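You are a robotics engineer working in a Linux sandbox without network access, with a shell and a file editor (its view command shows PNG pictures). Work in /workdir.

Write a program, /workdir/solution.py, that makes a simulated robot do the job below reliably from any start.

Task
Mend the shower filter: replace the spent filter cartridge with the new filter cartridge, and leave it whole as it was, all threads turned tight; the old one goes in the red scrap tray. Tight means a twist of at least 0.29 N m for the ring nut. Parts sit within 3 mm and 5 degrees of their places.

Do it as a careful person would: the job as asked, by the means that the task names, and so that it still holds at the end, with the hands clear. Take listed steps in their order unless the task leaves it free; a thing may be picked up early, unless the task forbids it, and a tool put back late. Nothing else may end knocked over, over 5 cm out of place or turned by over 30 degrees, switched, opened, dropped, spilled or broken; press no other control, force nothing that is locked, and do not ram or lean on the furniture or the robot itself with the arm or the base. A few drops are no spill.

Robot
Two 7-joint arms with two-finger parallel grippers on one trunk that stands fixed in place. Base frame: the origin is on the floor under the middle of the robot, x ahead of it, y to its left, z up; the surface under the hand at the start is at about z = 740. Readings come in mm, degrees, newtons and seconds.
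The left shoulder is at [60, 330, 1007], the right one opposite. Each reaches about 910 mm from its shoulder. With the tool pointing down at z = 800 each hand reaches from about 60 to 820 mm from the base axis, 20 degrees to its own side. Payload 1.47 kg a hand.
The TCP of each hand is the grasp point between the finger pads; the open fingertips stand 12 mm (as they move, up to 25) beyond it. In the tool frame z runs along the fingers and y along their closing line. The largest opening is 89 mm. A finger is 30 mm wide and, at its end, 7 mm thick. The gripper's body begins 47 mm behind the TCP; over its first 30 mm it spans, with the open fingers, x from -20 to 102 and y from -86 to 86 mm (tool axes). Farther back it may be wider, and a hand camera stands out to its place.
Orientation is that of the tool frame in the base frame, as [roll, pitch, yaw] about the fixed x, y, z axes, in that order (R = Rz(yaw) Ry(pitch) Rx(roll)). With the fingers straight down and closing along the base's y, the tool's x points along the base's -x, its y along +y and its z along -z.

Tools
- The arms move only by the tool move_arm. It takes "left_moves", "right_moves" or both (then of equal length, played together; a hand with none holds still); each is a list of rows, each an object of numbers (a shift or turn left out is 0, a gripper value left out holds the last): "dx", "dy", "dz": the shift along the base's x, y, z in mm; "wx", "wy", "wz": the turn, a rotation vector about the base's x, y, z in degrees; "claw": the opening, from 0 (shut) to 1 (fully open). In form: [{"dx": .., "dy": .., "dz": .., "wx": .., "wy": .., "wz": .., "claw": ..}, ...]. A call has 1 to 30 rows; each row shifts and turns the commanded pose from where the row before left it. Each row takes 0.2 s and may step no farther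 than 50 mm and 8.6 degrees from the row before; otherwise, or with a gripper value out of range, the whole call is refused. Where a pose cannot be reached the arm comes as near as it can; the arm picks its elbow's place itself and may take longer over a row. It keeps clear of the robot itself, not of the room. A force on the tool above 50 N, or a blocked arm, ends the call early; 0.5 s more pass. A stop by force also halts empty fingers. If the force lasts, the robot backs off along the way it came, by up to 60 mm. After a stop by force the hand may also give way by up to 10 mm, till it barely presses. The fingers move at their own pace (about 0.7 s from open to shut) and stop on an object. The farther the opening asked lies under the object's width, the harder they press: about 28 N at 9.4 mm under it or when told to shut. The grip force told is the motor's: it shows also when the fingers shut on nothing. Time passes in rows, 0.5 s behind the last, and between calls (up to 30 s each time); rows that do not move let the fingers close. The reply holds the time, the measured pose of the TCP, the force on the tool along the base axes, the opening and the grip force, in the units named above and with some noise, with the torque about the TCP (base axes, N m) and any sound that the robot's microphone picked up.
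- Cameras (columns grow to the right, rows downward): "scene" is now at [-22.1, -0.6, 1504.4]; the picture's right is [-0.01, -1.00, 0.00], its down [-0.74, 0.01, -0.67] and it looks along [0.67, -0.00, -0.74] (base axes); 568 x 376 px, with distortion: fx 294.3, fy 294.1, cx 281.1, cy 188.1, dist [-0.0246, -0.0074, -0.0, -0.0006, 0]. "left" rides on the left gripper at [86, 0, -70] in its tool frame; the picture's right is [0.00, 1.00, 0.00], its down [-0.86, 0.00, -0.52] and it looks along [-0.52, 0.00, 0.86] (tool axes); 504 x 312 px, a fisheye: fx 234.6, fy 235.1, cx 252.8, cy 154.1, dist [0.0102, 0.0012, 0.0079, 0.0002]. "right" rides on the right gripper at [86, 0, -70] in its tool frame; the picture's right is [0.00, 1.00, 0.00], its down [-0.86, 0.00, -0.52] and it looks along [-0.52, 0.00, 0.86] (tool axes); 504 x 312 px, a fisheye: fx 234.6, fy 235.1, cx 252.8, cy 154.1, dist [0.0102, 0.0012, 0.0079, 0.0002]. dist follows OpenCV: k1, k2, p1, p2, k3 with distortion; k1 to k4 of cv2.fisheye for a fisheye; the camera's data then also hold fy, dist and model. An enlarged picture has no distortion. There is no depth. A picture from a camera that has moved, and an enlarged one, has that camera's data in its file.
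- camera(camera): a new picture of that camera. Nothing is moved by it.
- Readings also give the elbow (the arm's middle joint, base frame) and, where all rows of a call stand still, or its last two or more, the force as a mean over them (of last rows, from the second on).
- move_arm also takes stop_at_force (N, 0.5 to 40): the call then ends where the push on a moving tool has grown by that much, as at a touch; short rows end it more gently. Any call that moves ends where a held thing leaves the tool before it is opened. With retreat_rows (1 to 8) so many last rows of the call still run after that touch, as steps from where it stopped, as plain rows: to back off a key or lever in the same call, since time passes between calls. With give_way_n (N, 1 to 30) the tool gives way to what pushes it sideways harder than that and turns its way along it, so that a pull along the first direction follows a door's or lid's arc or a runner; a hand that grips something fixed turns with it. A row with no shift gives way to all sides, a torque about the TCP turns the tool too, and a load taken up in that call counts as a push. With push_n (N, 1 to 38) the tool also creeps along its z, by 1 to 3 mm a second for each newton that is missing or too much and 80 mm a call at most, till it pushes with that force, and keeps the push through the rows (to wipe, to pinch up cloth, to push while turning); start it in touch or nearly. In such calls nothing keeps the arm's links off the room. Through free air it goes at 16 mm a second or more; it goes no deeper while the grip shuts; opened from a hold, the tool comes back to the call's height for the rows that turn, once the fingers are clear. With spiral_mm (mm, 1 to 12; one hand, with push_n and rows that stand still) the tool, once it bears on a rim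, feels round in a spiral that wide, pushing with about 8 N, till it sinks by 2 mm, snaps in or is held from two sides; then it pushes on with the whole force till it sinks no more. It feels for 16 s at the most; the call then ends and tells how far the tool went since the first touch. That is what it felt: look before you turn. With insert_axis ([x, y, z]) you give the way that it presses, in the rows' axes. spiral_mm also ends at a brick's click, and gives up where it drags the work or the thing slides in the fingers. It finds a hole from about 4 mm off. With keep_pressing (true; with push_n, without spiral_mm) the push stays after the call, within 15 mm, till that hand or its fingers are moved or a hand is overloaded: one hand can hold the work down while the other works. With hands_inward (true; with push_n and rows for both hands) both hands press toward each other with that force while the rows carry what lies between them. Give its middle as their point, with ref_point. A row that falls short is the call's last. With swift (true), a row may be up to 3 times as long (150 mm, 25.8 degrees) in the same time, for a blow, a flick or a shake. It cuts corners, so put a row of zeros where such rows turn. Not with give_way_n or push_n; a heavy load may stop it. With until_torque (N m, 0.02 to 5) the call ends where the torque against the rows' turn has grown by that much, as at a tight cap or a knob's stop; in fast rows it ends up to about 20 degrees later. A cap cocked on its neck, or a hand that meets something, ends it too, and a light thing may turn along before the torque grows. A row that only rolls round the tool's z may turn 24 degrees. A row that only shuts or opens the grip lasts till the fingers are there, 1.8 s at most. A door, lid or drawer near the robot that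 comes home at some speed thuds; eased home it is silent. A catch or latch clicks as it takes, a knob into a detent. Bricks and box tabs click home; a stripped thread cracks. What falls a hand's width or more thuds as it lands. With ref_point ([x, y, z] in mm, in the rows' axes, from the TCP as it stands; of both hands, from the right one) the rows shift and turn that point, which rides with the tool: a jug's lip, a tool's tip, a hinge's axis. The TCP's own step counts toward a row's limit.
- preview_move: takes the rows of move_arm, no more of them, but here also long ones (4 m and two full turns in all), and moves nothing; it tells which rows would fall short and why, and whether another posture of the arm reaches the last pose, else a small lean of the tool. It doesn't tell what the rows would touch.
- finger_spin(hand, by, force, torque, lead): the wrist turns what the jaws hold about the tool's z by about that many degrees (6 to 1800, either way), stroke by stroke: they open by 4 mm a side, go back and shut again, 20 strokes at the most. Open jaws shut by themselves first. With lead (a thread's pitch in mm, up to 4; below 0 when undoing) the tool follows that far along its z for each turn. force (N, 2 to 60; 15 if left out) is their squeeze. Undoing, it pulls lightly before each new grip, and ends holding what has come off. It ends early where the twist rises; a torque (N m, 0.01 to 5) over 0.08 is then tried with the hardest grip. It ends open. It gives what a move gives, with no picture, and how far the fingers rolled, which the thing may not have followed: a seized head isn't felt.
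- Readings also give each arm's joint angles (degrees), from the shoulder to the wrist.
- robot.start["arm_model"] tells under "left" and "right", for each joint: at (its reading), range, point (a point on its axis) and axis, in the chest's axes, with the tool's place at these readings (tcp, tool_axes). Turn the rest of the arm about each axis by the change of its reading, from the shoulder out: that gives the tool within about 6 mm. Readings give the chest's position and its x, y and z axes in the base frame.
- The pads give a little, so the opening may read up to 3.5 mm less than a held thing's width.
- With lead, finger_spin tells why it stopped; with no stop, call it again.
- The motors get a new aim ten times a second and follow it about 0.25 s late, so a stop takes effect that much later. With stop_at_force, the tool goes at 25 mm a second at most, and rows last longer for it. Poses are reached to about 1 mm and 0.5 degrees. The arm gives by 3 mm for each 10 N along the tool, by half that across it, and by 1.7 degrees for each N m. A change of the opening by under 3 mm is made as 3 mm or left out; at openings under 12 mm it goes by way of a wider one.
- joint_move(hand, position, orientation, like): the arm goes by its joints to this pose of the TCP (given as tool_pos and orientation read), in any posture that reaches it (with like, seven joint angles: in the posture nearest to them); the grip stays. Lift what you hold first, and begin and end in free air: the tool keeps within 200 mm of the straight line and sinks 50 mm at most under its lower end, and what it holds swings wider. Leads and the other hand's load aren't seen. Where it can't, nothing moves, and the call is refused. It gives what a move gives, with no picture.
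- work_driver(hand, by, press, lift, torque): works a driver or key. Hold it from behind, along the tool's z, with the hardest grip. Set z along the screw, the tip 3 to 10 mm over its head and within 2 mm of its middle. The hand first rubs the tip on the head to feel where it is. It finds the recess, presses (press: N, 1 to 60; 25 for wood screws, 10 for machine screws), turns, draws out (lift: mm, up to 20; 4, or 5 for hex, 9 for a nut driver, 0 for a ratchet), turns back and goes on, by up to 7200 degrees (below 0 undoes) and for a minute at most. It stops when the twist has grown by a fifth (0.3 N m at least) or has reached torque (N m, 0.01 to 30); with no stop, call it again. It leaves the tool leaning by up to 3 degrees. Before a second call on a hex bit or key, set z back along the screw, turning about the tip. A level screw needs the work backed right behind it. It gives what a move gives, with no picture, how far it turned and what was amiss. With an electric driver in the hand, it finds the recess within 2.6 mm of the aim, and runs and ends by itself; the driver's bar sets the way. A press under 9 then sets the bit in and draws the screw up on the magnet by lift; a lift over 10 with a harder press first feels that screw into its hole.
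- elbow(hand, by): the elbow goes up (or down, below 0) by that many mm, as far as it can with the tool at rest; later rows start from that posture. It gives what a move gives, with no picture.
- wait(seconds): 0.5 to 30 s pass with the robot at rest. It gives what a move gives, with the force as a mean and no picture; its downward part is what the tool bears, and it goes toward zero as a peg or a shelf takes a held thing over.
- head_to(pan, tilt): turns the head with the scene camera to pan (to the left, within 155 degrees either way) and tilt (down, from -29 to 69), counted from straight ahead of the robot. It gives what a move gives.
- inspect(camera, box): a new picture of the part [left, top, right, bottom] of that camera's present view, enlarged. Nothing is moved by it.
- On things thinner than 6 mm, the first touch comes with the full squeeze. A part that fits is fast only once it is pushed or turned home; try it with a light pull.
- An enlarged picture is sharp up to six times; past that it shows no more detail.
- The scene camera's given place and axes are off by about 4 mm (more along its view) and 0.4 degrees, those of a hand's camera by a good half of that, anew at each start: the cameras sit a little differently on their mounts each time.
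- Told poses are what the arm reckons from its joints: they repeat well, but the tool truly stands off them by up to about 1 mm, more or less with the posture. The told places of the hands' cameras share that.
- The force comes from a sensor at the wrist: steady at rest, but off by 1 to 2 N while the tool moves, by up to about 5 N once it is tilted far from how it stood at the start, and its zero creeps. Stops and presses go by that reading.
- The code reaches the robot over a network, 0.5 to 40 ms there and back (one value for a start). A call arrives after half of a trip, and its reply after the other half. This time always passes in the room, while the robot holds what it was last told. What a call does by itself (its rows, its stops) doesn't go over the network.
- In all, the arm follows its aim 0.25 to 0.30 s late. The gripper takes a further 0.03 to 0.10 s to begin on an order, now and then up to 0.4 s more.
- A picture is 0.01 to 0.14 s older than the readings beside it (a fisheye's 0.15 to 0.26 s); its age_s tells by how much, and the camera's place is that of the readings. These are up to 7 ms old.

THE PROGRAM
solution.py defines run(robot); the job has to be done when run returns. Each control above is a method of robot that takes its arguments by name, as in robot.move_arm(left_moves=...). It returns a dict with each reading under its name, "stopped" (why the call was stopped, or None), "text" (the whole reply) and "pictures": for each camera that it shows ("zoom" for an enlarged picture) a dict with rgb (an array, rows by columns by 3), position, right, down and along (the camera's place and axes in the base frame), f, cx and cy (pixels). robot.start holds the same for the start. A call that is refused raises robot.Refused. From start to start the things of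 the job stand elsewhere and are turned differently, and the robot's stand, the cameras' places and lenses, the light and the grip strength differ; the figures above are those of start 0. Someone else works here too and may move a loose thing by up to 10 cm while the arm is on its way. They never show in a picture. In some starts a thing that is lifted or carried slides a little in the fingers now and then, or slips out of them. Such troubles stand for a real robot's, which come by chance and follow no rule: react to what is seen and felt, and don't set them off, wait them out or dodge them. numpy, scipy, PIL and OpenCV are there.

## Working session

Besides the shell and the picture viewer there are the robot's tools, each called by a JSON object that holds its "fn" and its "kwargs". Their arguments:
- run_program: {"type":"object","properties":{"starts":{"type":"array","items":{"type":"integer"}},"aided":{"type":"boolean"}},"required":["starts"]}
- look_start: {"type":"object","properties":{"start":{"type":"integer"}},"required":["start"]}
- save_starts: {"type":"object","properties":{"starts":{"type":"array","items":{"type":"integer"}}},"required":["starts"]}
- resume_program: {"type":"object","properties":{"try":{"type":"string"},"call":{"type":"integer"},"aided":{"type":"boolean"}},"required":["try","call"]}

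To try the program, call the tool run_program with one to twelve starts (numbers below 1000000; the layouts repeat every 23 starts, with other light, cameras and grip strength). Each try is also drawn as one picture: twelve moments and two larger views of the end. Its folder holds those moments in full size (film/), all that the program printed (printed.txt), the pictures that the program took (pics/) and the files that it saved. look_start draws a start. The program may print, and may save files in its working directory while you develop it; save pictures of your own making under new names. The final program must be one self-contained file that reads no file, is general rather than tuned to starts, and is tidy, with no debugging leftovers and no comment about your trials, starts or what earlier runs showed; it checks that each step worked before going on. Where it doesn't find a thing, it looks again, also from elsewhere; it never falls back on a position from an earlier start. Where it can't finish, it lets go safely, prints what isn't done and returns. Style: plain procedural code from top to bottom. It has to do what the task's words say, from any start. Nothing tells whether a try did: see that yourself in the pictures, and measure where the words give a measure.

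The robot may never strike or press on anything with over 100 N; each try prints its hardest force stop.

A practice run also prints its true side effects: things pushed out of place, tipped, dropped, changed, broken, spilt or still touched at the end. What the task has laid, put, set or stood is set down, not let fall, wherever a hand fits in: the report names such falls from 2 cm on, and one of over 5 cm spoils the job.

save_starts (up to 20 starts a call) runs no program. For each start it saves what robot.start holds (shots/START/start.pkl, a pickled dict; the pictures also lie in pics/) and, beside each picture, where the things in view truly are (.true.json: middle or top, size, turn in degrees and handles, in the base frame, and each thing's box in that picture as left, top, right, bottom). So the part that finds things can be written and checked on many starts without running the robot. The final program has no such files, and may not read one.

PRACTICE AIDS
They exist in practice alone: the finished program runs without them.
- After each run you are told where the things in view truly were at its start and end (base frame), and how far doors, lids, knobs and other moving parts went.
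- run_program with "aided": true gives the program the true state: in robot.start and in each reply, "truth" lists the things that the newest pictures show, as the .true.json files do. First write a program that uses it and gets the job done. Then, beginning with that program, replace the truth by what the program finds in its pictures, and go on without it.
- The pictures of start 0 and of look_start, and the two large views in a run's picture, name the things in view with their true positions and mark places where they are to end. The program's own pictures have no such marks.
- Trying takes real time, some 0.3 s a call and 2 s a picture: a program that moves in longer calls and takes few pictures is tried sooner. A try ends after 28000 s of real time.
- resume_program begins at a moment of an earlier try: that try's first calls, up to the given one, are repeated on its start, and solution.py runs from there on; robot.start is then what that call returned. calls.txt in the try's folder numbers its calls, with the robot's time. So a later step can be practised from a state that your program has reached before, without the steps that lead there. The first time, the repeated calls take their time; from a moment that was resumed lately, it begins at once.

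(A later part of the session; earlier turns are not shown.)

```bash
cd /workdir && cat src/c_motion.py
```

```text
# ---------------------------------------------------------------- moving the hands

def read_frame(job, hand):
    """The measured place and axes of the tool."""
    reply = job['reply']
    axes = Rotation.from_euler('xyz', reply[hand + '_orientation'], degrees=True).as_matrix()
    return np.array(reply[hand + '_tool_pos'], float), axes


def read_pose(job, hand):
    place, axes = read_frame(job, hand)
    heading = heading_of(axes[:, 1]) - 90
    return np.r_[place, heading, np.degrees(np.arctan2(axes[:, 2] @ level(heading), -axes[2, 2]))]


def read_width(job, hand):
    return job['reply'][hand + '_gripper_width']


def held_pose(job):
    place, axes = read_frame(job, job['held']['hand'])
    return place + axes @ job['held']['foot'], axes @ job['held']['axis']


def lose_hold(job):
    """Notes where the load left the fingers. It counts as lost till it is seen."""
    foot, axis = held_pose(job)
    for name in [job['held']['name']] + ['nut'] * int(job['held']['rider']):
        job['parts'][name] = dict(at='lost', foot=foot, axis=axis)
    job['held'] = None


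def play(job, hand, rows, **stops):
    """Plays rows. Returns False if one of the given stops ended them, and raises at any other trouble."""
    for first in range(0, len(rows), 30):
        job['reply'] = job['robot'].move_arm(**{hand + '_moves': rows[first:first + 30]}, **stops)
        stopped, held = job['reply']['stopped'], job['held']
        if held and ('left the tool' in (stopped or '') or read_width(job, hand) < 2 * held['radius'] - 6):
            lose_hold(job)
            raise RuntimeError(f"the {held['label']} slipped out of the fingers")
        if stopped and stops:
            return False
        if stopped or 'out of reach' in job['reply']['text']:
            raise RuntimeError(f"the {hand} hand did not get there ({stopped or 'out of reach'})")
    return True


def follow(job, hand, poses, mm=25.0, degrees=7.0, **stops):
    """Moves through the poses in rows of at most so many mm and degrees."""
    place, axes = read_frame(job, hand)
    rows = []
    for pose in poses:
        shift = pose[:3] - place
        turn = Rotation.from_matrix(tool_axes(pose) @ axes.T).as_rotvec(degrees=True)
        count = int(max(np.linalg.norm(shift) / mm, np.linalg.norm(turn) / degrees)) + 1
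        rows += [dict(zip(('dx', 'dy', 'dz', 'wx', 'wy', 'wz'), (np.r_[shift, turn] / count).tolist()))] * count
        place, axes = pose[:3], tool_axes(pose)
    return play(job, hand, rows + [{'dz': 0}], **stops)


def set_jaws(job, hand, width):
    play(job, hand, [{'claw': float(np.clip(width / 89, 0, 1))}, {'dz': 0}])


def obstacles(job, without=None):
    """All that stands on the table, as upright cylinders: x, y, radius and the height of the top."""
    x, y, table = job['filter']
    things = [(x, y, 29, table + 32), (x, y, 24.5, table + 46), (x, y, 17, table + 53), (x, y, 5, table + 65),
              (x, y, 52, table + 7)]
    for side in (-1, 1):
        things += [(x, y + side * 42, 17, table + 29), (x, y + side * 46, 24, table + 10)]
    if job['tray'] is not None:
        things += [(*(job['tray'] + 72 * level(angle))[:2], 22, table + 27) for angle in range(0, 360, 30)]
    for name, part in job['parts'].items():
        if name != without and part['at'] != 'lost':
            radius, top = PARTS[name]['radius'], body_of(name, part['foot'], part['axis'])[:, 2].max()
            if part['at'] != 'filter':
                radius += 5
            elif name in ('old', 'new'):
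                things.append((*part['foot'][:2], 7, top))
                top -= 13
            for z in np.linspace(0, PARTS[name]['height'], 1 if tilt_of(part['axis']) < 5 else 4):
                things.append((*(part['foot'] + part['axis'] * z)[:2], radius, top))
    return np.vstack([things, job['clutter']])


def side_gaps(points, things):
    return np.linalg.norm(points[:, None, :2] - things[:, :2], axis=-1) - things[:, 2]


def load_points(held, sag):
    """Points on the held part and on the nut, if that rides on it and hangs so far below, in the tool frame."""
    body = body_of(held['name'], held['foot'], held['axis'])
    return np.vstack([body, body_of('nut', held['foot'] - sag * held['axis'], held['axis'])]) if held['rider'] else body


def carried_points(job, hand):
    """Points on the hand and on what it holds, in the tool frame."""
    points = hand_points(read_width(job, hand))
    return np.vstack([points, load_points(job['held'], NUT_SAG)]) if job['held'] else points


def safe_height(job, pose, points, things):
    """The TCP's height at which these points pass over everything. An empty hand stays above all loose parts."""
    points = points @ tool_axes(pose).T + [pose[0], pose[1], 0]
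    tops = np.where(side_gaps(points, things) < 14, things[:, 3], 0).max(1)
    return np.max(np.maximum(tops, job['filter'][2] + (0 if job['held'] else 92)) + 18 - points[:, 2])


def travel(job, hand, goal):
    """Takes the hand to the goal, or as low over it as is safe. A load is kept low over what it passes."""
    start = read_pose(job, hand)
    twists = twist_of(hand, start), twist_of(hand, goal)
    count = 2 + int(max(np.linalg.norm(goal[:2] - start[:2]) / 15, abs(twists[1] - twists[0]) / 5,
                        abs(goal[4] - start[4]) / 5))
    poses = np.linspace(start, goal, count)
    poses[:, 3] = twisted(hand, poses[:, :3], np.linspace(*twists, count))
    for pose in poses[1:-1]:
        while min(spare_reach(hand, pose), spare_reach(hand, raised(pose, 120))) < 8:
            pose[:3] -= 5 * unit(pose[:3] - shoulder(hand))
    points, things = carried_points(job, hand), obstacles(job, job['held'] and job['held']['name'])
    needed = np.array([safe_height(job, pose, points, things) for pose in poses])
    steps = abs(np.subtract.outer(range(count), range(count)))
    heights = (needed - 22 * np.maximum(steps - 1, 0)).max(1)
    if job['held']:
        poses[:, 2] = heights
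    else:
        poses[:, 2] = np.maximum(poses[:, 2], heights)
    if poses[0, 2] > start[2] + 3:
        follow(job, hand, poses[:1], mm=20)
    follow(job, hand, [*poses[1:], np.r_[goal[:2], max(goal[2], needed[-1]), goal[3:]]], mm=30 if job['held'] else 45)


def go_to_station(job, hand, bearing, twist):
    """Draws the empty hand back and holds it high near its shoulder, with the elbow up and the wrist bent."""
    pose = read_pose(job, hand)
    out = (pose[:3] - shoulder(hand)) * [1, 1, 0]
    if np.linalg.norm(out) > 560 or pose[2] < 1000:
        travel(job, hand, np.r_[shoulder(hand) + unit(out) * min(500, np.linalg.norm(out)) + UP * 10, pose[3:]])
    pose = np.r_[shoulder(hand) + 330 * level(bearing) + UP * 55, bearing + SIDE[hand] * twist, 0]
    job['reply'] = job['robot'].joint_move(
        hand=hand, position=pose[:3].tolist(), like=[float(-SIDE[hand] * bearing), -29, 0, 129, 0, 80, float(twist - 180)],
        orientation=Rotation.from_matrix(tool_axes(pose)).as_euler('xyz', degrees=True).tolist())


def park(job, hand):
    if hand not in job['parked']:
        go_to_station(job, hand, 30.0 * SIDE[hand], 45)
        job['parked'].add(hand)


def park_both(job):
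    for hand in SIDE:
        park(job, hand)


def approach(job, hand, goal):
    """Brings the empty hand over the goal with the other one out of the way. Wide turns are made at a station."""
    park(job, 'left' if hand == 'right' else 'right')
    now, joints = read_pose(job, hand), job['reply'][hand + '_joint angles']
    if (hand in job['parked'] or abs(twist_of(hand, now) - twist_of(hand, goal)) > 100 or now[4] * goal[4] < -100
            or abs(joints[2]) > 20 or joints[5] < 3):
        go_to_station(job, hand, heading_of(goal[:3] - shoulder(hand)), twist_of(hand, goal))
        job['parked'].discard(hand)
    travel(job, hand, goal)


# ---------------------------------------------------------------- choosing grips

def strain(job, hand, pose, points, things):
    """How awkward a pose is for the arm and how close it comes to things; infinite where it will not do."""
    twist = twist_of(hand, pose)
    outward = abs(wrap(twist if pose[4] > 0 else twist - 180))
    spare = min(spare_reach(hand, pose), spare_reach(hand, raised(pose, 120)))
    if spare < 12 or abs(pose[4]) > 58 or not 14 < twist < 346 or (outward < 19 and abs(pose[4]) > 5):
        return np.inf
    points = points @ tool_axes(pose).T + pose[:3]
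    gaps = np.maximum(side_gaps(points, things), points[:, 2:] - things[:, 3]).min(0)
    if gaps.min() < 2.5 or points[:, 2].min() < job['filter'][2] + 1:
        return np.inf
    return (np.sum(ramp(gaps, 22, 0) ** 2) * 25 + 25 * ramp(spare, 70, 0) + 8 * ramp(outward, 35, 10)
            + abs(wrap(twist - 45)) / 15 + job['dice'].uniform(0, 6 * job['setbacks']))


def open_width(name):
    return 2 * PARTS[name]['radius'] + 17


def grip_pose(name, part, heading, lean, hold):
    """The pose at which the pads close on the part's axis, with their corners over its underside.
    A part that stands on its head is taken a little short, so that the corners also clear the side it is laid on."""
    short = 3 * np.sign(lean) * level(heading) * (part['axis'][2] < -0.9)
    pose = np.r_[part['foot'] + part['axis'] * hold - short, heading, lean]
    axes = tool_axes(pose)
    underside = body_of(name, part['foot'], part['axis'])[:, 2].min()
    pose[2] = max(pose[2], underside + 2.8 + 10 * abs(axes[2, 2]) + 15 * abs(axes[2, 0]))
    pose[:3] -= axes[:, 2] * (finger_tip(2 * PARTS[name]['radius']) - 10)
    return pose


def nut_rides(job):
    """Whether the nut is round the dome, so that it comes along on the dome's flange."""
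    dome, nut = job['parts']['dome'], job['parts']['nut']
    off = middle_of('nut', nut['foot'], nut['axis']) - middle_of('dome', dome['foot'], dome['axis'])
    return dome['axis'][2] > -0.5 and abs(off @ dome['axis']) < 54 and np.linalg.norm(np.cross(off, dome['axis'])) < 12


def in_tool(job, name, place, axes):
    """The part as a tool at that place and with those axes would hold it."""
    part = job['parts'][name]
    return dict(PARTS[name], name=name, foot=(part['foot'] - place) @ axes * [1, 0, 1],
                axis=unit(part['axis'] @ axes * [1, 0, 1]), rider=name == 'dome' and nut_rides(job))


def jaw_points(name):
    return np.vstack([hand_points(open_width(name)), hand_points(2 * PARTS[name]['radius'])])


def grips(job, hand, name):
    """The ways for this hand to take the part, as (cost, pose, hold), best first."""
    part, things, points = job['parts'][name], obstacles(job, name), jaw_points(name)
    standing = abs(part['axis'][2]) > 0.985
    if standing:
        headings = twisted(hand, part['foot'], np.r_[23:114:10, 247:338:10])
        leans = (45, 35, 25, 10) if part['axis'][2] > 0 else (45, 40, -45)
    else:
        headings = heading_of(part['axis']) + np.array([0, 180])
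        leans = (-50, -45, -38, -25, -12, 0, 12, 25, 38, 45, 50)
    found = []
    for rank, hold in enumerate(PARTS[name]['holds']):
        for lean in leans:
            for heading in headings:
                pose = grip_pose(name, part, heading, lean, hold)
                cost = strain(job, hand, pose, points, things) + 12 * rank + standing * abs(abs(lean) - 37) / 2
                if np.isfinite(cost):
                    found.append((cost, pose, hold))
    return sorted(found, key=lambda option: option[0])


def lay_pose(held, place, heading, pitch):
    """The pose at which the held part rests on place, with its axis pitched that far from upright along the heading."""
    lean = wrap(np.degrees(np.arctan2(-held['axis'][0], -held['axis'][2])) - pitch)
    pose = np.r_[place, heading, lean]
    body = load_points(held, 0) @ tool_axes(pose).T
    pose[:3] -= [*body[:, :2].mean(0), body[:, 2].min()]
    return pose


def lay_options(job, hand, held, start, places, pitches):
    """The ways to set the held part down from the pose start, as (cost, pose, place, pitch), best first."""
    things, points = obstacles(job, held['name']), jaw_points(held['name'])
    found = []
    for place, extra in places:
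        for pitch in pitches:
            twists = np.arange(23, 114, 10) if pitch == 0 or len(places) == 1 else np.array([80, 90, 100])
            for twist in twists if twist_of(hand, start) < 180 else 360 - twists:
                pose = lay_pose(held, place, twisted(hand, place, twist), pitch)
                cost = strain(job, hand, pose, points, things) + extra + np.linalg.norm(pose[:2] - start[:2]) / 15
                if np.isfinite(cost):
                    found.append((cost + abs(twist_of(hand, pose) - twist_of(hand, start)) / 20, pose, place, pitch))
    return sorted(found, key=lambda option: option[0])


def plan_move(job, name, places, pitches):
    """The best hand, grip pose and hold for bringing the part to one of the places; None if there is none."""
    best, lowest = None, np.inf
    for hand in SIDE:
        tried = set()
        for cost, pose, hold in grips(job, hand, name):
            kind = pose[4], hold, twist_of(hand, pose) < 180
            cost += 10 * (hand != job['main'])
            if kind not in tried and cost < lowest:
                tried.add(kind)
                lays = lay_options(job, hand, in_tool(job, name, pose[:3], tool_axes(pose)), pose, places, pitches)
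                if lays and cost + lays[0][0] < lowest:
                    best, lowest = (hand, pose, hold), cost + lays[0][0]
    return best


def free_spots(job, name):
    """A few places on the table with room around them and in reach of both hands, as (place, cost)."""
    spots = np.array([(x, y, job['filter'][2]) for x in range(430, 660, 20) for y in range(-300, 301, 20)], float)
    room = side_gaps(spots, obstacles(job, name)).min(1)
    from_filter = np.linalg.norm(spots - job['filter'], axis=1)
    from_arms = np.max([np.linalg.norm((spots - shoulder(hand))[:, :2], axis=1) for hand in SIDE], 0)
    costs = 60 * ramp(room, 120, 50) + from_filter / 20 + 30 * ramp(from_arms, 680, 800)
    costs[(room < 55) | (from_filter < 175)] = np.inf
    chosen = []
    while len(chosen) < 6 and np.isfinite(costs.min()):
        chosen.append((spots[costs.argmin()], costs.min()))
        costs[np.linalg.norm(spots - chosen[-1][0], axis=1) < 60] = np.inf
    return chosen
```

```bash
cd /workdir && cat src/d_look.py
```

```text
# ---------------------------------------------------------------- looking

def camera_frame(job, camera):
    return (np.zeros(3), np.eye(3)) if camera == 'scene' else read_frame(job, camera)


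def camera_mounts(job):
    """Each camera's place, axes and lens: the scene camera's in the base frame, the others' in the tool frame."""
    mounts = {}
    for camera, pic in job['reply']['pictures'].items():
        place, axes = camera_frame(job, camera)
        mounts[camera] = dict(eye=(pic['position'] - place) @ axes, f=pic['f'], centre=np.array([pic['cx'], pic['cy']]),
                              axes=axes.T @ np.column_stack([pic['right'], pic['down'], pic['along']]),
                              size=np.array(pic['rgb'].shape[1::-1]), error=np.zeros(3), gain=white_balance(pic['rgb']))
    return mounts


def zoom(job, camera, point, radius):
    """An enlarged picture of what lies within that radius of the point. Its scale is in pixels to the mm there."""
    mount, (place, axes) = job['mounts'][camera], camera_frame(job, camera)
    d = ((point - place) @ axes - mount['eye']) @ mount['axes']
    angle = np.arctan2(np.hypot(*d[:2]), d[2])
    pixel = mount['centre'] + mount['f'] * unit(d[:2]) * (np.tan(angle) if camera == 'scene' else angle)
    half = np.clip(mount['f'] * radius / np.linalg.norm(d), 30, mount['size'][1] / 2 - 2)
    pixel = np.clip(pixel, half, mount['size'] - half - 1)
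    box = np.r_[pixel - half, pixel + half].astype(int).tolist()
    pic = job['robot'].inspect(camera=camera, box=box)['pictures']['zoom']
    return dict(rgb=cv2.GaussianBlur(np.asarray(pic['rgb'], np.float32), (0, 0), 0.8) * mount['gain'],
                f=pic['f'], centre=np.array([pic['cx'], pic['cy']]), scale=pic['f'] / np.linalg.norm(d),
                eye=pic['position'] + axes @ mount['error'],
                axes=np.column_stack([pic['right'], pic['down'], pic['along']]))


def measure(job, camera, name, foot, axis, reach=(9, 9), give=(0.15, 0.15)):
    """Measures a part that is about where it is thought to be. Returns its foot and axis, or None if it is not there."""
    size = np.hypot(PARTS[name]['radius'], PARTS[name]['height'] / 2)
    pic = zoom(job, camera, middle_of(name, foot, axis), size + max(reach) / 2 + 10)
    seen, foot, axis = recognise(pic, name, foot, axis, reach, give)
    return (foot, axis) if seen > 0.3 else None


def note_part(job, name, foot, axis):
    """Notes a part's pose, and whether that is on the filter, in the tray or on the table."""
    middle, at = middle_of(name, foot, axis), 'table'
    if np.linalg.norm((middle - job['filter'])[:2]) < 25 and middle[2] > job['filter'][2] + 40:
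        at = 'filter'
    elif job['tray'] is not None and np.linalg.norm((middle - job['tray'])[:2]) < 55:
        at = 'tray'
    job['parts'][name] = dict(at=at, foot=foot, axis=axis)


def look_at(job, hand, name):
    part = job['parts'][name]
    found = measure(job, hand, name, part['foot'], part['axis'])
    if not found:
        part['at'] = 'lost'
        raise RuntimeError(f"the {PARTS[name]['label']} is not where it was")
    note_part(job, name, *found)


def hover_over(job, hand, point, height):
    """Brings the empty hand to where its camera sees the point well. Returns False if that is out of reach."""
    pose = np.r_[point[:2], job['filter'][2] + height, twisted(hand, point, 50), 15]
    pose[:3] -= level(pose[3]) * 0.6 * max(height - 180, 0)
    if spare_reach(hand, pose) < 20:
        return False
    approach(job, hand, pose)
    return True


def nearer_hand(point):
    return 'left' if point[1] > 0 else 'right'


def scene_pictures(job):
    park_both(job)
    return [zoom(job, 'scene', np.array([640.0, y, TABLE_GUESS]), 290) for y in (-200, 200)]


def seat_of(job, name):
    return job['filter'] + UP * PARTS[name]['seat']


def place_filter(job, place):
    job['filter'] = place
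    for name in ('old', 'strainer', 'dome', 'nut'):
        job['parts'][name] = dict(at='filter', foot=seat_of(job, name), axis=UP)


def find_filter(job):
    """Finds the filter by its green, brown and blue one above the other."""
    pics = scene_pictures(job)
    stacked = np.prod([cv2.GaussianBlur(top_view(pics, name, TABLE_GUESS + height), (0, 0), 4)
                       for name, height in (('strainer', 125), ('old', 95), ('nut', 45))], 0)
    if stacked.max() < 0.005:
        raise RuntimeError('the filter was not found')
    place_filter(job, np.r_[GRID.reshape(-1, 2)[stacked.argmax()], TABLE_GUESS])
    map_clutter(job, pics)


def measure_filter(job):
    """Measures the strainer from several sides. That gives the filter's place and each camera's error."""
    rough, equations, values = job['filter'], [], []
    by_scene = measure(job, 'scene', 'strainer', seat_of(job, 'strainer'), UP, (30, 30), None)
    for hand in sorted(SIDE, key=lambda hand: SIDE[hand] * rough[1]):
        for twist, lean in ((25, 40), (45, 15), (85, 30), (50, 35)):
            pose = np.r_[job['filter'] + UP * 195, twisted(hand, job['filter'], twist), lean]
            if spare_reach(hand, pose) > 12:
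                approach(job, hand, pose)
                found = measure(job, hand, 'strainer', seat_of(job, 'strainer'), UP, (9, 9) if values else (27, 27), None)
                if found:
                    turned = -read_frame(job, hand)[1]
                    equations.append(np.hstack([np.eye(3), turned * (hand == 'left'), turned * (hand == 'right')]))
                    values.append(found[0] - UP * PARTS['strainer']['seat'])
                    place_filter(job, values[-1])
    if len(values) < 3:
        raise RuntimeError('the filter could not be measured')
    small_errors = 0.12 * np.eye(9)[3:]
    solution = np.linalg.lstsq(np.vstack([*equations, small_errors]), np.r_[np.ravel(values), np.zeros(6)], rcond=None)[0]
    place_filter(job, solution[:3])
    job['mounts']['left']['error'] += solution[3:6]
    job['mounts']['right']['error'] += solution[6:]
    if by_scene:
        off, ray = seat_of(job, 'strainer') - by_scene[0], unit(by_scene[0] - job['mounts']['scene']['eye'])
        job['mounts']['scene']['error'] += off - ray * (off @ ray)


def disc(radius):
    return cv2.getStructuringElement(cv2.MORPH_ELLIPSE, (2 * radius + 1, 2 * radius + 1))


def find_tray(job, pics):
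    """Finds the middle of the red tray. What hides a part of it does not count against it."""
    height, shape = job['filter'][2] + 14, disc(22).astype(np.float32)
    filled = cv2.filter2D(top_view(pics, 'tray', height) - top_view(pics, 'table', height), -1, shape / shape.sum())
    if filled.max() < 0.3:
        raise RuntimeError('the scrap tray was not found')
    job['tray'] = np.r_[GRID.reshape(-1, 2)[filled.argmax()], job['filter'][2] + 4]


def map_clutter(job, pics):
    """Notes the big things that cover the table, but for the tray and the filter, as a row of tall posts."""
    covered = top_view(pics, 'other', job['filter'][2]) > 0.5
    covered &= np.linalg.norm(GRID - job['filter'][:2], axis=-1) > 75
    covered = cv2.morphologyEx(cv2.medianBlur(covered.astype(np.uint8), 9), cv2.MORPH_OPEN, disc(14))
    inner = cv2.erode(covered, disc(5))
    outlines = cv2.findContours(inner, cv2.RETR_EXTERNAL, cv2.CHAIN_APPROX_NONE)[0]
    job['clutter'] = np.array([(*GRID[row, column], 15, job['filter'][2] + 280)
                               for line in outlines for column, row in line[::7, 0]]).reshape(-1, 4)
    job['open'] = inner == 0


def colour_peaks(job, pics, name):
    """The few points on the open table at which the part's colour shows most."""
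    height = job['filter'][2] + 22
    strength = cv2.GaussianBlur(top_view(pics, name, height) * job['open'], (0, 0), 4)
    peaks = []
    while len(peaks) < 5 and strength.max() > 0.02:
        peaks.append(np.r_[GRID.reshape(-1, 2)[strength.argmax()], height])
        strength[np.linalg.norm(GRID - peaks[-1][:2], axis=-1) < 45] = 0
    return peaks


def identify(job, pic, name, hint):
    """Tries the ways in which a part may rest near the line of sight to the hint. Returns the best as fit does."""
    part, table, eye = PARTS[name], job['filter'][2], pic['eye']
    colours, shifts, half = part_colours(pic, name), shift_grid((48, 48), 3.0, np.eye(3)), part['height'] / 2
    ways = [(UP, half), (UP, part['seat'] + half)] + [(-UP, half)] * (name == 'dome')
    ways += [(level(heading), part['radius']) for heading in np.arange(0.0, 360, 15)]
    matches = []
    for axis, height in ways:
        middle = eye + (hint - eye) * (table + height - eye[2]) / (hint[2] - eye[2])
        matches.append(match(pic, colours, name, middle - axis * half, axis, shifts, 2.0))
    fits = [fit(pic, colours, name, foot, axis, (0.001, 0.001) if axis[2] else (0.1, 0.1))
            for _, foot, axis in sorted(matches, key=lambda found: -found[0])[:4]]
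    seen, foot, axis = max(fits, key=lambda found: found[0])
    lowest, ray = body_of(name, foot, axis)[:, 2].min(), foot - eye
    on_filter = np.linalg.norm((foot - job['filter'])[:2]) < 30 and lowest > table + part['seat'] / 2
    return seen, foot + ray * (table + part['seat'] * on_filter - lowest) / ray[2], axis


def search(job, camera, pics, name):
    """Looks closely at where a part was last, at its seat and where its colour shows. Returns whether it was found."""
    part = job['parts'][name]
    last = middle_of(name, part['foot'], part['axis'])
    hints = [last]
    if part['at'] == 'lost':
        hints = [np.r_[last[:2], job['filter'][2] + 22], middle_of(name, seat_of(job, name), UP)]
    for hint in hints + colour_peaks(job, pics, name):
        seen, foot, axis = identify(job, zoom(job, camera, hint, 95), name, hint)
        if seen > 0.4:
            unmoved = np.linalg.norm(middle_of(name, foot, axis) - last) < 8 and abs(axis @ part['axis']) > 0.9
            note_part(job, name, *((part['foot'], part['axis']) if unmoved else (foot, axis)))
            return True
    return False


def find_part(job, pics, name):
    """Finds a loose part with the scene camera or, if it is hidden from that, with the hands' cameras."""
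    part = job['parts'][name]
    park_both(job)
    if search(job, 'scene', pics, name):
        return
    part['at'] = 'lost'
    for point in (part['foot'], job['filter'] + [60, 0, 0]):
        for hand in SIDE:
            if hover_over(job, hand, point, 280):
                wide = zoom(job, hand, np.r_[point[:2], job['filter'][2]], 300)
                if search(job, hand, [wide], name):
                    return
    raise RuntimeError(f"the {PARTS[name]['label']} was not found")


def take_stock(job):
    """Finds the tray, the clutter and every part that is not on the filter."""
    pics = scene_pictures(job)
    find_tray(job, pics)
    map_clutter(job, pics)
    for name in PARTS:
        if job['parts'][name]['at'] != 'filter':
            find_part(job, pics, name)
            if job['parts'][name]['at'] == 'filter':
                hover_over(job, nearer_hand(job['filter']), job['filter'], 180)
                look_at(job, nearer_hand(job['filter']), name)
```

```bash
cd /workdir && cat src/e_task.py
```

```text
# ---------------------------------------------------------------- taking and setting down

def pick_up(job, name, hand, pose, hold):
    """Grips the part and lifts it clear. Returns False, with nothing done, if it is found elsewhere than planned."""
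    planned, label = job['parts'][name], PARTS[name]['label']
    approach(job, hand, pose)
    set_jaws(job, hand, open_width(name))
    for _ in range(2):
        look_at(job, hand, name)
        part = job['parts'][name]
        if np.linalg.norm(part['foot'] - planned['foot']) > 9 or part['axis'] @ planned['axis'] < 0.985:
            return False
        heading = pose[3]
        if abs(planned['axis'][2]) < 0.9:
            heading += wrap(heading_of(part['axis']) - heading_of(planned['axis']))
        goal = grip_pose(name, part, heading, pose[4], hold)
        over = np.r_[goal[:2], read_pose(job, hand)[2], goal[3:]]
        if not follow(job, hand, [over, goal], mm=5, stop_at_force=7):
            raise RuntimeError(f'the fingers met something on their way to the {label}')
    set_jaws(job, hand, 2 * PARTS[name]['radius'] - 14)
    if abs(read_width(job, hand) - 2 * PARTS[name]['radius'] + 0.5) > 4:
        set_jaws(job, hand, open_width(name))
        raise RuntimeError(f'the {label} is not between the fingers')
    job['held'] = dict(in_tool(job, name, *read_frame(job, hand)), hand=hand)
    for gone in [name] + ['nut'] * int(job['held']['rider']):
        job['parts'][gone]['at'] = 'lost'
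    start = read_pose(job, hand)
    if not lift_clear(job, hand):
        if name in ('dome', 'nut') and planned['at'] == 'filter':
            job['thread'] = 'engaged'
        lower(job, hand, start, 2)
        let_go(job, hand)
        raise RuntimeError(f'the {label} did not come off')
    return True


def lift_clear(job, hand):
    pose = read_pose(job, hand)
    pose[2] = max(pose[2], safe_height(job, pose, carried_points(job, hand), obstacles(job)))
    return follow(job, hand, [pose], mm=5, stop_at_force=12)


def check_hold(job, hand):
    """Measures how the part sits in the fingers, as it may have slid."""
    held, (place, axes) = job['held'], read_frame(job, hand)
    found = measure(job, hand, held['name'], *held_pose(job), (3, 36), (0.15, 0.001))
    if found:
        held.update(foot=(found[0] - place) @ axes, axis=unit(found[1] @ axes * [1, 0, 1]))


def lower(job, hand, pose, slack):
    """Lowers the held part till it touches. Returns whether it went as deep as the pose, but for the slack."""
    for force in (3.5, 9):
        follow(job, hand, [raised(pose, -4)], mm=2, stop_at_force=force)
        if read_pose(job, hand)[2] < pose[2] + slack:
            return True
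    return False


def let_go(job, hand):
    """Opens the fingers, rises and looks how the part was left."""
    name = job['held']['name']
    lose_hold(job)
    set_jaws(job, hand, open_width(name))
    note_part(job, name, job['parts'][name]['foot'], job['parts'][name]['axis'])
    pose = read_pose(job, hand)
    pose[2] = max(pose[2] + 40, safe_height(job, pose, carried_points(job, hand), obstacles(job)))
    follow(job, hand, [pose], mm=15)
    look_at(job, hand, name)
    if name == 'dome' and job['parts']['strainer']['at'] == 'filter':
        job['parts']['strainer']['at'] = 'lost'


def set_down(job, places, pitches):
    """Carries the held part to the best of the places and sets it down there."""
    hand, held = job['held']['hand'], job['held']
    check_hold(job, hand)
    options = lay_options(job, hand, held, read_pose(job, hand), places, pitches)
    if not options:
        raise RuntimeError(f"the {held['label']} cannot be set down as it is held")
    _, pose, place, pitch = options[0]
    for aside in ((0, 0), (0, 0), (1.5, 0), (-1.5, 0), (0, 1.5), (0, -1.5)):
        travel(job, hand, pose)
        check_hold(job, hand)
        pose = lay_pose(held, place + [*aside, 0], pose[3], pitch)
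        if abs(pose[4] - read_pose(job, hand)[4]) > 4:
            travel(job, hand, pose)
        for _ in range(2):
            follow(job, hand, [np.r_[pose[:2], read_pose(job, hand)[2], pose[3:]]])
        if lower(job, hand, pose, 2 if place[2] > job['filter'][2] + 20 else 7):
            return let_go(job, hand)
        lift_clear(job, hand)
    raise RuntimeError(f"the {held['label']} did not go down")


def put_aside(job):
    """Gets a part that could not be placed out of the fingers: on a free spot, or else as it hangs."""
    hand, held = job['held']['hand'], job['held']
    spots = free_spots(job, held['name'])
    held['tries'] = held.get('tries', 0) + 1
    lift_clear(job, hand)
    if held['tries'] == 1:
        return set_down(job, spots, [0] if lay_options(job, hand, held, read_pose(job, hand), spots, [0]) else [90, -90])
    if held['tries'] == 2 and spots:
        pose = read_pose(job, hand)
        travel(job, hand, np.r_[spots[0][0], twisted(hand, spots[0][0], twist_of(hand, pose)), pose[4]])
    follow(job, hand, [raised(read_pose(job, hand), -200)], mm=3, stop_at_force=5)
    let_go(job, hand)


def move_part(job, name, places, pitches):
    """Tries to bring a part to one of the places. Returns False if no hand can."""
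    plan = plan_move(job, name, places, pitches)
    if plan and pick_up(job, name, *plan):
        set_down(job, places, pitches)
    return plan is not None


def put_on_table(job, name):
    """Stands a part on a free spot. One that cannot be righted in one go is laid so that it can be next time."""
    spots = free_spots(job, name)
    if not (move_part(job, name, spots, [0]) or move_part(job, name, spots, [90, -90])):
        raise RuntimeError(f"no hand can take the {PARTS[name]['label']}")


# ---------------------------------------------------------------- the ring nut

def nut_pose(job, heading):
    part = dict(foot=np.r_[job['filter'][:2], job['parts']['nut']['foot'][2]], axis=UP)
    return grip_pose('nut', part, heading, 45, PARTS['nut']['holds'][0])


def plan_swing(job):
    """The hand and the range of headings, counterclockwise, in which it can swing the nut the farthest."""
    things, points = obstacles(job, 'nut'), jaw_points('nut')
    best, score = None, 30
    for hand in SIDE:
        for twists, bonus in ((range(23, 94, 5), 10), (range(337, 266, -5), 0)):
            run_of = []
            for twist in twists:
                pose = nut_pose(job, twisted(hand, job['filter'], twist))
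                run_of = run_of + [pose[3]] if np.isfinite(strain(job, hand, pose, points, things)) else []
                value = 5 * len(run_of) + bonus + spare_reach(hand, pose) / 20 if len(run_of) > 7 else 0
                if value > score:
                    best, score = (hand, min(run_of), max(run_of)), value
    return best


def swing(job, hand, start, end, degrees, **stops):
    """Swings the hand about the filter's axis from one heading to another."""
    headings = np.linspace(start, end, int(abs(end - start) / (degrees - 0.3)) + 2)[1:]
    return follow(job, hand, [nut_pose(job, heading) for heading in headings], degrees=degrees, **stops)


def reach_for_nut(job, hand, heading):
    approach(job, hand, nut_pose(job, heading))
    set_jaws(job, hand, open_width('nut'))
    if not follow(job, hand, [nut_pose(job, heading)], mm=5, stop_at_force=7):
        raise RuntimeError('the fingers met something on their way to the ring nut')


def grip_nut(job, hand):
    follow(job, hand, [nut_pose(job, read_pose(job, hand)[3])])
    set_jaws(job, hand, 44)
    if abs(read_width(job, hand) - 57.5) > 3:
        raise RuntimeError('the ring nut is not between the fingers')


def wind_nut(job, angle):
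    """Keeps track of the nut's height on the thread."""
    nut = job['parts']['nut']
    nut['foot'] = np.r_[nut['foot'][:2], max(nut['foot'][2] + PITCH * angle / 360, seat_of(job, 'nut')[2])]


def unscrew(job, hand, first, last):
    """Undoes the nut stroke by stroke till it follows a light pull."""
    reach_for_nut(job, hand, first)
    job['thread'] = 'engaged'
    for _ in range(int(10 * 360 / (last - first))):
        grip_nut(job, hand)
        swing(job, hand, first, last, 8)
        wind_nut(job, last - first)
        before = read_pose(job, hand)[2]
        play(job, hand, [{'dz': 1.8}, {'dz': 1.8}, {'dz': 0}])
        if read_pose(job, hand)[2] > before + 2.2:
            job['thread'] = 'free'
            return
        set_jaws(job, hand, open_width('nut'))
        swing(job, hand, last, first, 8)
    raise RuntimeError('the ring nut did not come free')


def read_twist(job, hand):
    """The torque about the filter's axis. It rattles in a hard grip, so this is an upper value of many readings."""
    values = []
    for rows in (1, 2, 3) * 4:
        play(job, hand, [{'dz': 0}] * rows)
        arm = (read_frame(job, hand)[0] - job['filter']) / 1000
        values.append(job['reply'][hand + '_ft_torque'][2] + np.cross(arm, job['reply'][hand + '_wrist_force'])[2])
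    return sorted(values)[-3]


def nip_up(job, hand, angle):
    """Turns the nut on in small steps, by that angle at most, till it bears twice the twist asked for.
    Returns whether it got tight; the pads may slip before that, but not under one and a half times the twist."""
    zero, most = read_twist(job, hand), 0
    grip_nut(job, hand)
    for _ in range(int(angle / 3)):
        pivot = (job['filter'] - read_frame(job, hand)[0]) * [1, 1, 0]
        play(job, hand, [{'wz': -1}] * 3 + [{'dz': 0}], ref_point=pivot.tolist())
        most = max(most, read_twist(job, hand) - zero)
        if most > 2.1 * TIGHT:
            break
    set_jaws(job, hand, open_width('nut'))
    return most > 1.5 * TIGHT


def screw_on(job, hand, first, last):
    """Does the nut up stroke by stroke till it resists, and then nips it up."""
    reach_for_nut(job, hand, last)
    job['thread'] = 'engaged'
    for _ in range(int(10 * 360 / (last - first))):
        grip_nut(job, hand)
        resisted = not swing(job, hand, last, first, 3, until_torque=0.22)
        heading = first + wrap(read_pose(job, hand)[3] - first)
        wind_nut(job, heading - last)
        set_jaws(job, hand, open_width('nut'))
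        swing(job, hand, heading, last, 8)
        if resisted:
            if nip_up(job, hand, last - first):
                job['thread'] = 'tight'
                return
            swing(job, hand, first + wrap(read_pose(job, hand)[3] - first), last, 8)
    raise RuntimeError('the ring nut did not get tight')


def work_nut(job, action):
    """Unscrews the nut or screws it on, first clearing the way of a new cartridge that stands in it."""
    plan = plan_swing(job)
    if plan is None and job['parts']['new']['at'] == 'table':
        return put_on_table(job, 'new')
    if plan is None:
        raise RuntimeError('there is no room to turn the ring nut')
    job['main'] = hand = plan[0]
    try:
        action(job, *plan)
    finally:
        if abs(read_width(job, hand) - 58) < 12:
            set_jaws(job, hand, open_width('nut'))
    hover_over(job, hand, job['filter'], 180)
    look_at(job, hand, 'nut')


# ---------------------------------------------------------------- the job

def is_seated(job, name):
    part = job['parts'][name]
    off = part['foot'] - seat_of(job, name)
    return (part['at'] == 'filter' and np.hypot(*off[:2]) < 2.8 and tilt_of(part['axis']) < 5
            and -3 < off[2] < 2.8 + THREAD_LENGTH * (name == 'nut' and job['thread'] != 'tight'))


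def next_step(job):
    """Does the first thing that is not yet as it should be. Returns False when there is none."""
    parts = job['parts']
    built = 0
    while built < len(BUILD_ORDER) and is_seated(job, BUILD_ORDER[built]):
        built += 1
    in_the_way = [name for name in ['old'] + BUILD_ORDER[built:] if parts[name]['at'] == 'filter']
    if 'nut' in in_the_way and job['thread'] != 'free':
        work_nut(job, unscrew)
    elif 'dome' in in_the_way and nut_rides(job):
        put_on_table(job, 'dome')
    elif in_the_way and in_the_way[-1] != 'old':
        put_on_table(job, in_the_way[-1])
    elif parts['old']['at'] != 'tray':
        if not move_part(job, 'old', [(job['tray'], 0)], [0, 90, -90]):
            put_on_table(job, 'old')
    elif built < len(BUILD_ORDER):
        name = BUILD_ORDER[built]
        place = seat_of(job, name) + UP * THREAD_LENGTH * (name == 'nut')
        if tilt_of(parts[name]['axis']) > 10 or not move_part(job, name, [(place, 0)], [0]):
            put_on_table(job, name)
    elif job['thread'] != 'tight':
        work_nut(job, screw_on)
    else:
        return False
    return True


def work(job):
    """Takes step after step. After a setback it frees its hands, finds all parts again and goes on from there."""
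    for _ in range(70):
        try:
            if job['held']:
                put_aside(job)
            if not job['measured']:
                find_filter(job)
                measure_filter(job)
                job['measured'] = True
            take_stock(job)
            if not next_step(job):
                return True
        except (RuntimeError, job['robot'].Refused) as trouble:
            print(f'Setback: {trouble}.')
            job['setbacks'] += 1
            if job['setbacks'] > 15 and not job['held'] or job['setbacks'] > 20:
                break
    return False


def run(robot):
    job = dict(robot=robot, reply=robot.start, held=None, tray=None, clutter=np.zeros((0, 4)), measured=False,
               parts={'new': dict(at='lost', foot=np.array([500.0, 0.0, TABLE_GUESS]), axis=UP)},
               filter=np.array([2000.0, 0.0, TABLE_GUESS]), thread='tight', main='right', setbacks=0, parked=set(),
               dice=np.random.default_rng(0))
    job['mounts'] = camera_mounts(job)
    done = work(job)
    park_both(job)
    print('Done.' if done else 'Not done.')
```

```bash
cd /workdir && cat dev/wrap.py dev/build.py dev/ed.py dev/data.py dev/ev.py dev/x_stage.py; ls runs dev
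```

```text
# ---- practice wrapper
import sys, traceback, pickle, time, base64, copy, zlib
np.set_printoptions(precision=1, suppress=True, linewidth=200)
NAMES = dict(old='spent filter cartridge', new='new filter cartridge', strainer='strainer ring', dome='clear filter dome', nut='ring nut')
D = dict(truth={}, recs=[], n=0, last={}, job=None, calls=0, snaps={}, slips=0, slip=None, seen=0)
SLIP = dict(p=0, most=0, names=NAMES)
def _note(r):
    t = r.get('truth') or []
    t = t['things'] if isinstance(t, dict) else t
    D['last'] = {x['name']: x for x in t}
    D['truth'].update(D['last'])
def _vs(name, foot, axis):
    t = D['last'].get(NAMES[name])
    if not t: return ''
    return '| true %s tilt %s' % (t['centre'], t['tilt']) + ('' if foot is None else ' err %s' % (middle_of(name, foot, axis)-t['centre']))
class Spy:
    def __init__(s, robot): s.r = robot; s.start = robot.start; s.Refused = robot.Refused
    def inspect(s, **k):
        D['calls'] += 1
        r = s.r.inspect(**k); _note(r); D['n'] += 1
        job = D['job']; cam = k['camera']
        D['recs'].append(dict(n=D['n'], camera=cam, truth=D['last'], t=job['reply']['time_s'], error=job['mounts'][cam]['error'].copy(), gain=job['mounts'][cam]['gain'], point=D['point'],
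            frame=None if cam == 'scene' else read_frame(job, cam), width=None if cam == 'scene' else read_width(job, cam), held=job['held'] and dict(job['held']),
            parts={k: dict(v) for k, v in job['parts'].items()}, filter=job['filter'].copy()))
        return r
    def move_arm(s, **k):
        h = 'left' if 'left_moves' in k else 'right'; rows = k[h+'_moves']; job = D['job']
        if D['slip'] is not None and job['held'] and len(k) == 1 and len(rows) > 6:
            i = int(D['slip']*(len(rows)-4)); D['slip'] = None; D['slips'] += 1; w = 2*job['held']['radius']
            rows = [dict(x) for x in rows[:i+3]]; rows[i]['claw'] = (w+10)/89
            s.r.move_arm(**{h+'_moves': rows}); D['calls'] += 1
            k = {h+'_moves': [{'claw': (w-14)/89}, {'dz': 0}]}; print('   MADE SLIP')
        D['calls'] += 1
        r = s.r.move_arm(**k)
        extra = [l for l in r['text'].split('\n') if not l.startswith(('left_','right_','time_s','chest','head pan','left joints','right joints','stops so far')) and 'as was asked' not in l]
        if extra: print('      t=%.0f'%r['time_s'], h, r[h+'_tool_pos'], 'F', r[h+'_wrist_force'], [e[:110] for e in extra])
        return r
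    def __getattr__(s, k):
        f = getattr(s.r, k)
        def g(**kw):
            r = f(**kw); D['calls'] += 1
            if r['stopped']: print('      ', k, r['stopped'])
            return r
        return g
_mounts, _zoom = camera_mounts, zoom
def camera_mounts(job):
    D['job'] = job
    return _mounts(job)
def zoom(job, camera, point, radius):
    D['point'] = point
    return _zoom(job, camera, point, radius)
def _logged(f, show=lambda *a: ''):
    def g(job, *a, **k):
        print('%s t=%.0f' % (f.__name__, job['reply']['time_s']), show(job, *a))
        return f(job, *a, **k)
    return g
pick_up = _logged(pick_up, lambda job, n, h, p, hold: f'{n} {h} {p} twist {twist_of(h,p):.0f} hold {hold}')
lower = _logged(lower, lambda job, h, p, s: f'{p} twist {twist_of(h,p):.0f} now {read_pose(job,h)} held {job["held"]["foot"]} {job["held"]["rider"]}')
let_go = _logged(let_go, lambda job, h: f'{read_pose(job,h)}')
put_aside = _logged(put_aside)
unscrew = _logged(unscrew, lambda job, h, a, b: f'{h} {a:.0f} {b:.0f}')
screw_on = _logged(screw_on, lambda job, h, a, b: f'{h} {a:.0f} {b:.0f}')
nip_up = _logged(nip_up, lambda job, *a: f"{job['parts']['nut']['foot']}")
_sd = set_down
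def set_down(job, *a):
    if D['slips'] < SLIP['most'] and job['held']['name'] in SLIP['names'] and D['rng'].random() < SLIP['p']: D['slip'] = SLIP.get('at', D['rng'].random())
    try: return _sd(job, *a)
    finally: D['slip'] = None
_rt = read_twist
def read_twist(job, hand):
    v = _rt(job, hand); print('   twist %.2f at %.1f' % (v, read_pose(job, hand)[3])); return v
_measure, _recognise, _identify, _stock = measure, recognise, identify, take_stock
def recognise(*a):
    out = _recognise(*a); D['seen'] = out[0]; return out
def measure(job, hand, name, foot, axis, *a, **k):
    out = _measure(job, hand, name, foot, axis, *a, **k)
    D['recs'][-1].update(name=name, foot=foot, axis=axis, out=out, args=a)
    print('   #%d %s %s seen %.2f' % (D['n'], hand[0], name, D['seen']), 'None' if out is None else '%s tilt %.1f moved %s' % (out[0], tilt_of(out[1]), out[0]-foot), _vs(name, *(out or (None, None))))
    return out
def identify(job, pic, name, hint):
    out = _identify(job, pic, name, hint); D['recs'][-1].update(ident=name, hint=hint, out=out[1:], seen=out[0])
    print('   #%d %s ident %s at %s seen %.2f %s tilt %.0f head %.0f' % (D['n'], D['recs'][-1]['camera'][0], name, hint.round(), out[0], out[1], tilt_of(out[2]), heading_of(out[2])), _vs(name, *out[1:]))
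    return out
def take_stock(job):
    D['snaps'][D['calls']] = copy.deepcopy({k: v for k, v in job.items() if k not in ('robot', 'reply', 'open')})
    print('== stock call %d t=%.0f' % (D['calls'], job['reply']['time_s']), job['thread'])
    _stock(job); print('   tray', job['tray'], D['truth'].get('scrap', {}).get('top', ''), {k: v['at'] for k, v in job['parts'].items()})
_mf = measure_filter
def measure_filter(job):
    print('rough filter', job['filter']); _mf(job)
    print('filter', job['filter'], 'errors', *[job['mounts'][c]['error'] for c in ('left', 'right', 'scene')])
_work = work
def work(job):
    D['rng'] = np.random.default_rng(int(abs(job['reply']['left_tool_pos'][0])*10)+SLIP.get('seed', 0))
    return _work(job)
exec(EXTRA)
_run = run
def run(robot):
    out = sys.stdout; sys.stdout = open('log.txt', 'w'); t0 = time.process_time()
    _note(robot.start)
    try:
        if SNAP:
            D['calls'] = SNAP[0]
            D['job'] = job = dict(pickle.loads(zlib.decompress(base64.b64decode(SNAP[1]))), robot=Spy(robot), reply=robot.start)
            done = work(job); park_both(job); print('Done.' if done else 'Not done.')
        else: _run(Spy(robot))
    except BaseException as e: traceback.print_exc(file=sys.stdout); print('EXC', repr(e), file=out)
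    pickle.dump(D['recs'], open('recs.pkl', 'wb')); pickle.dump(D['snaps'], open('snaps.pkl', 'wb'))
    sys.stdout.close(); sys.stdout = out
    for line in open('log.txt'):
        if line.startswith(('Setback', 'Done', 'Not done')): print(line.strip())
    print('END t=%.0f cpu=%.0f made slips=%d' % (D['job']['reply']['time_s'], time.process_time()-t0, D['slips']))
"""build.py final | build.py dev [extra code or file] [run call]"""
import sys, os, glob, pickle, base64, zlib, ast
os.chdir('/workdir')
s = ''.join(open(f).read() for f in sorted(glob.glob('src/*.py')))
print(len(s.split('\n')), 'lines')
if sys.argv[1] != 'final':
    extra = sys.argv[2] if len(sys.argv) > 2 else ''
    if extra.endswith('.py'): extra = open('dev/'+extra).read()
    snap = None
    if len(sys.argv) > 3:
        snaps = pickle.load(open('runs/%s/snaps.pkl' % sys.argv[3], 'rb'))
        snap = int(sys.argv[4]), base64.b64encode(zlib.compress(pickle.dumps(snaps[int(sys.argv[4])]))).decode()
    s += '\nEXTRA = %r\nSNAP = %r\n' % (extra, snap) + open('dev/wrap.py').read()
ast.parse(s); open('solution.py', 'w').write(s)
def sub(path, pairs):
    path = '/workdir/src/' + path
    s = open(path).read()
    for a, b in pairs:
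        assert s.count(a) == 1, (path, a, s.count(a))
        s = s.replace(a, b)
    open(path, 'w').write(s)
import sys, json, glob, pickle, time, os, numpy as np, cv2
np.set_printoptions(precision=2, suppress=True, linewidth=200)
src = ''.join(open('/workdir/src/'+f).read() for f in sorted(os.listdir('/workdir/src')) if f.endswith('.py'))
exec(compile(src, 'sol', 'exec'))
NAMES = dict(old='spent filter cartridge', new='new filter cartridge', strainer='strainer ring', dome='clear filter dome', nut='ring nut')
GAIN = {}
def records(pattern):
    out = []
    for d in sorted(glob.glob('/workdir/runs/'+pattern)):
        if not os.path.exists(d+'/recs.pkl'): continue
        rs = pickle.load(open(d+'/recs.pkl','rb')); zs = sorted(glob.glob(d+'/pics/*zoom.json'), key=lambda f: int(os.path.basename(f).split('_')[0]))
        zs = zs[len(zs)-len(rs):] if len(zs) >= len(rs) else zs
        for r, z in zip(rs, zs):
            r['path'] = z[:-5]; r['run'] = os.path.basename(d); out.append(r)
    return out
def load(r, error=None):
    p = json.load(open(r['path']+'.json')); im = cv2.imread(r['path']+'.png')[:, :, ::-1]
    e = r['error'] if error is None else error
    eye = np.array(p['position']) + (e if r['frame'] is None else r['frame'][1]@e)
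    key = r['run'], r['camera']
    if key not in GAIN:
        f0 = os.path.dirname(r['path'])+'/000_%s.png' % r['camera']
        GAIN[key] = r.get('gain') if r.get('gain') is not None else white_balance(cv2.imread(f0)[:, :, ::-1])
    d = np.linalg.norm((r['point'] if 'point' in r else middle_of(r['name'], r['foot'], r['axis']) if 'name' in r else np.array([640,0,740]))-eye)
    return dict(raw=im, scale=p['f']/d, rgb=cv2.GaussianBlur(im.astype(np.float32), (0,0), 0.8)*GAIN[key], f=p['f'], centre=np.array([p['cx'], p['cy']]), eye=eye,
                axes=np.column_stack([p['right'], p['down'], p['along']]), flip=r['camera'] != 'scene')
def draw(p, name=None, foot=None, axis=None, size=378, text='', img=None):
    im = p['raw'][:, :, ::-1] if img is None else np.dstack([np.clip(img*255,0,255)]*3)
    k = size/im.shape[1]
    im = cv2.resize((255*(im/255)**.7).astype(np.uint8), (size, int(round(im.shape[0]*k))), interpolation=cv2.INTER_AREA if k < 1 else cv2.INTER_LINEAR)
    if name and foot is not None:
        for a in project(p, outline(name, foot, axis, p['eye'])[0]):
            if abs(a).max() < 5000: cv2.circle(im, (int((a[0]+.5)*k), int((a[1]+.5)*k)), 0 if size < 500 else 1, (0,255,255), -1)
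    im = np.ascontiguousarray(im[::-1, ::-1] if p['flip'] else im)
    im = cv2.copyMakeBorder(im, 0, max(0, size-im.shape[0]), 0, 0, cv2.BORDER_CONSTANT)[:size]
    cv2.putText(im, text, (3,14), 0, .45, (0,0,0), 3); cv2.putText(im, text, (3,14), 0, .45, (255,255,255), 1)
    return im
def sheet(ims, cols=4, name='m0.png'):
    ims = list(ims)+[ims[0]*0]*(-len(ims) % cols)
    cv2.imwrite('/workdir/'+name, np.vstack([np.hstack(ims[i:i+cols]) for i in range(0, len(ims), cols)]))
def true_pose(r, name):
    t = r['truth'].get(NAMES[name])
    if not t: return None
    if t['tilt'] <= 1: a = UP
    else: return None
    return np.array(t['centre'])-a*PARTS[name]['height']/2, a
from data import *
R = [r for r in records(sys.argv[1]) if r.get('name') and r['camera'] != 'scene' and r['truth'].get(NAMES[r['name']])]
final = {}
for r in R: final[r['run'], r['camera']] = r['error']
acc = {}; bad = []; t0 = time.time()
for r in R:
    name = r['name']; t = r['truth'][NAMES[name]]
    if len(sys.argv) > 2 and name not in sys.argv[2:]: continue
    if not r['error'].any(): continue
    p = load(r, final[r['run'], r['camera']])
    s, f, a = recognise(p, name, r['foot'], r['axis'], 8, (0.15, 0.001) if r['held'] else (0.15, 0.15))
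    e = middle_of(name, f, a)-t['centre']; dt = abs(tilt_of(a)-t['tilt'])
    acc.setdefault((name, bool(r['held'])), []).append([s, np.hypot(*e[:2]), e[2], dt])
    if s < .4 or np.linalg.norm(e) > 2.3 or dt > 3:
        print(r['run'], r['n'], name, 'held' if r['held'] else '', '%.2f' % s, e, 'tilt %.1f' % tilt_of(a), t['tilt'], 'prior', middle_of(name, r['foot'], r['axis'])-t['centre'])
        bad.append(draw(p, name, f, a, size=300, text='%s #%d %.2f' % (r['run'][4:], r['n'], s)))
for k, v in sorted(acc.items()):
    v = np.array(v); print(k, len(v), 'seen min/med %.2f %.2f' % (v[:, 0].min(), np.median(v[:, 0])), 'xy med/max %.1f %.1f' % (np.median(v[:, 1]), v[:, 1].max()), 'z mean/sd %.1f %.1f' % (v[:, 2].mean(), v[:, 2].std()), 'tilt max %.1f' % v[:, 3].max())
print('time per', (time.time()-t0)/len(R))
if bad: sheet(bad[:24], 6)
_steps = []
def views(job, name):
    p = job['parts'][name]
    for hand, h in (('right', 150), ('left', 150)):
        if hover_over(job, hand, middle_of(name, p['foot'], p['axis']), h):
            measure(job, hand, name, p['foot'], p['axis'])
def flip(job, name):
    p = job['parts'][name]; p['foot'] = p['foot']+p['axis']*PARTS[name]['height']; p['axis'] = -p['axis']
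def next_step(job):
    k = len(_steps); _steps.append(1)
    if k == 0: flip(job, 'strainer'); put_on_table(job, 'strainer')
    if k == 1: views(job, 'strainer'); put_on_table(job, 'strainer')
    if k == 2: views(job, 'strainer'); print(move_part(job, 'nut', free_spots(job, 'nut'), [0]))
    if k == 3: views(job, 'nut'); views(job, 'dome'); flip(job, 'nut'); put_on_table(job, 'nut')
    if k == 4: views(job, 'nut'); put_on_table(job, 'nut')
    if k == 5: views(job, 'nut'); print(move_part(job, 'dome', free_spots(job, 'dome'), [90, -90]))
    if k == 6: views(job, 'dome'); flip(job, 'dome'); put_on_table(job, 'dome')
    if k == 7: views(job, 'dome')
    return k < 7
dev:
build.py
data.py
e1.py
e2.py
e3.py
e4.py
e5.py
e6.py
ed.py
ev.py
kin.py
lay.py
lib0.py
ov.py
prof.py
sl.py
sol.py
vision_old.py
vt.py
wrap.py
x_chat.py
x_stage.py

runs:
003_start0
004_start12
005_start12
006_start12
007_start12
008_start12
009_start12
010_start0
010_start1
010_start10
010_start11
010_start13
010_start14
010_start15
010_start16
010_start20
010_start3
010_start5
010_start6
011_start0
012_start1
012_start10
012_start11
012_start13
012_start14
012_start15
012_start16
012_start3
012_start5
012_start6
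013_start3
014_start3
015_start3
016_start3
017_start3
018_start0
018_start15
018_start2
018_start5
018_start7
018_start9
019_start7
020_start7
021_start7
022_start0
023_start15
024_start0
024_start9
025_start0
026_start0
```

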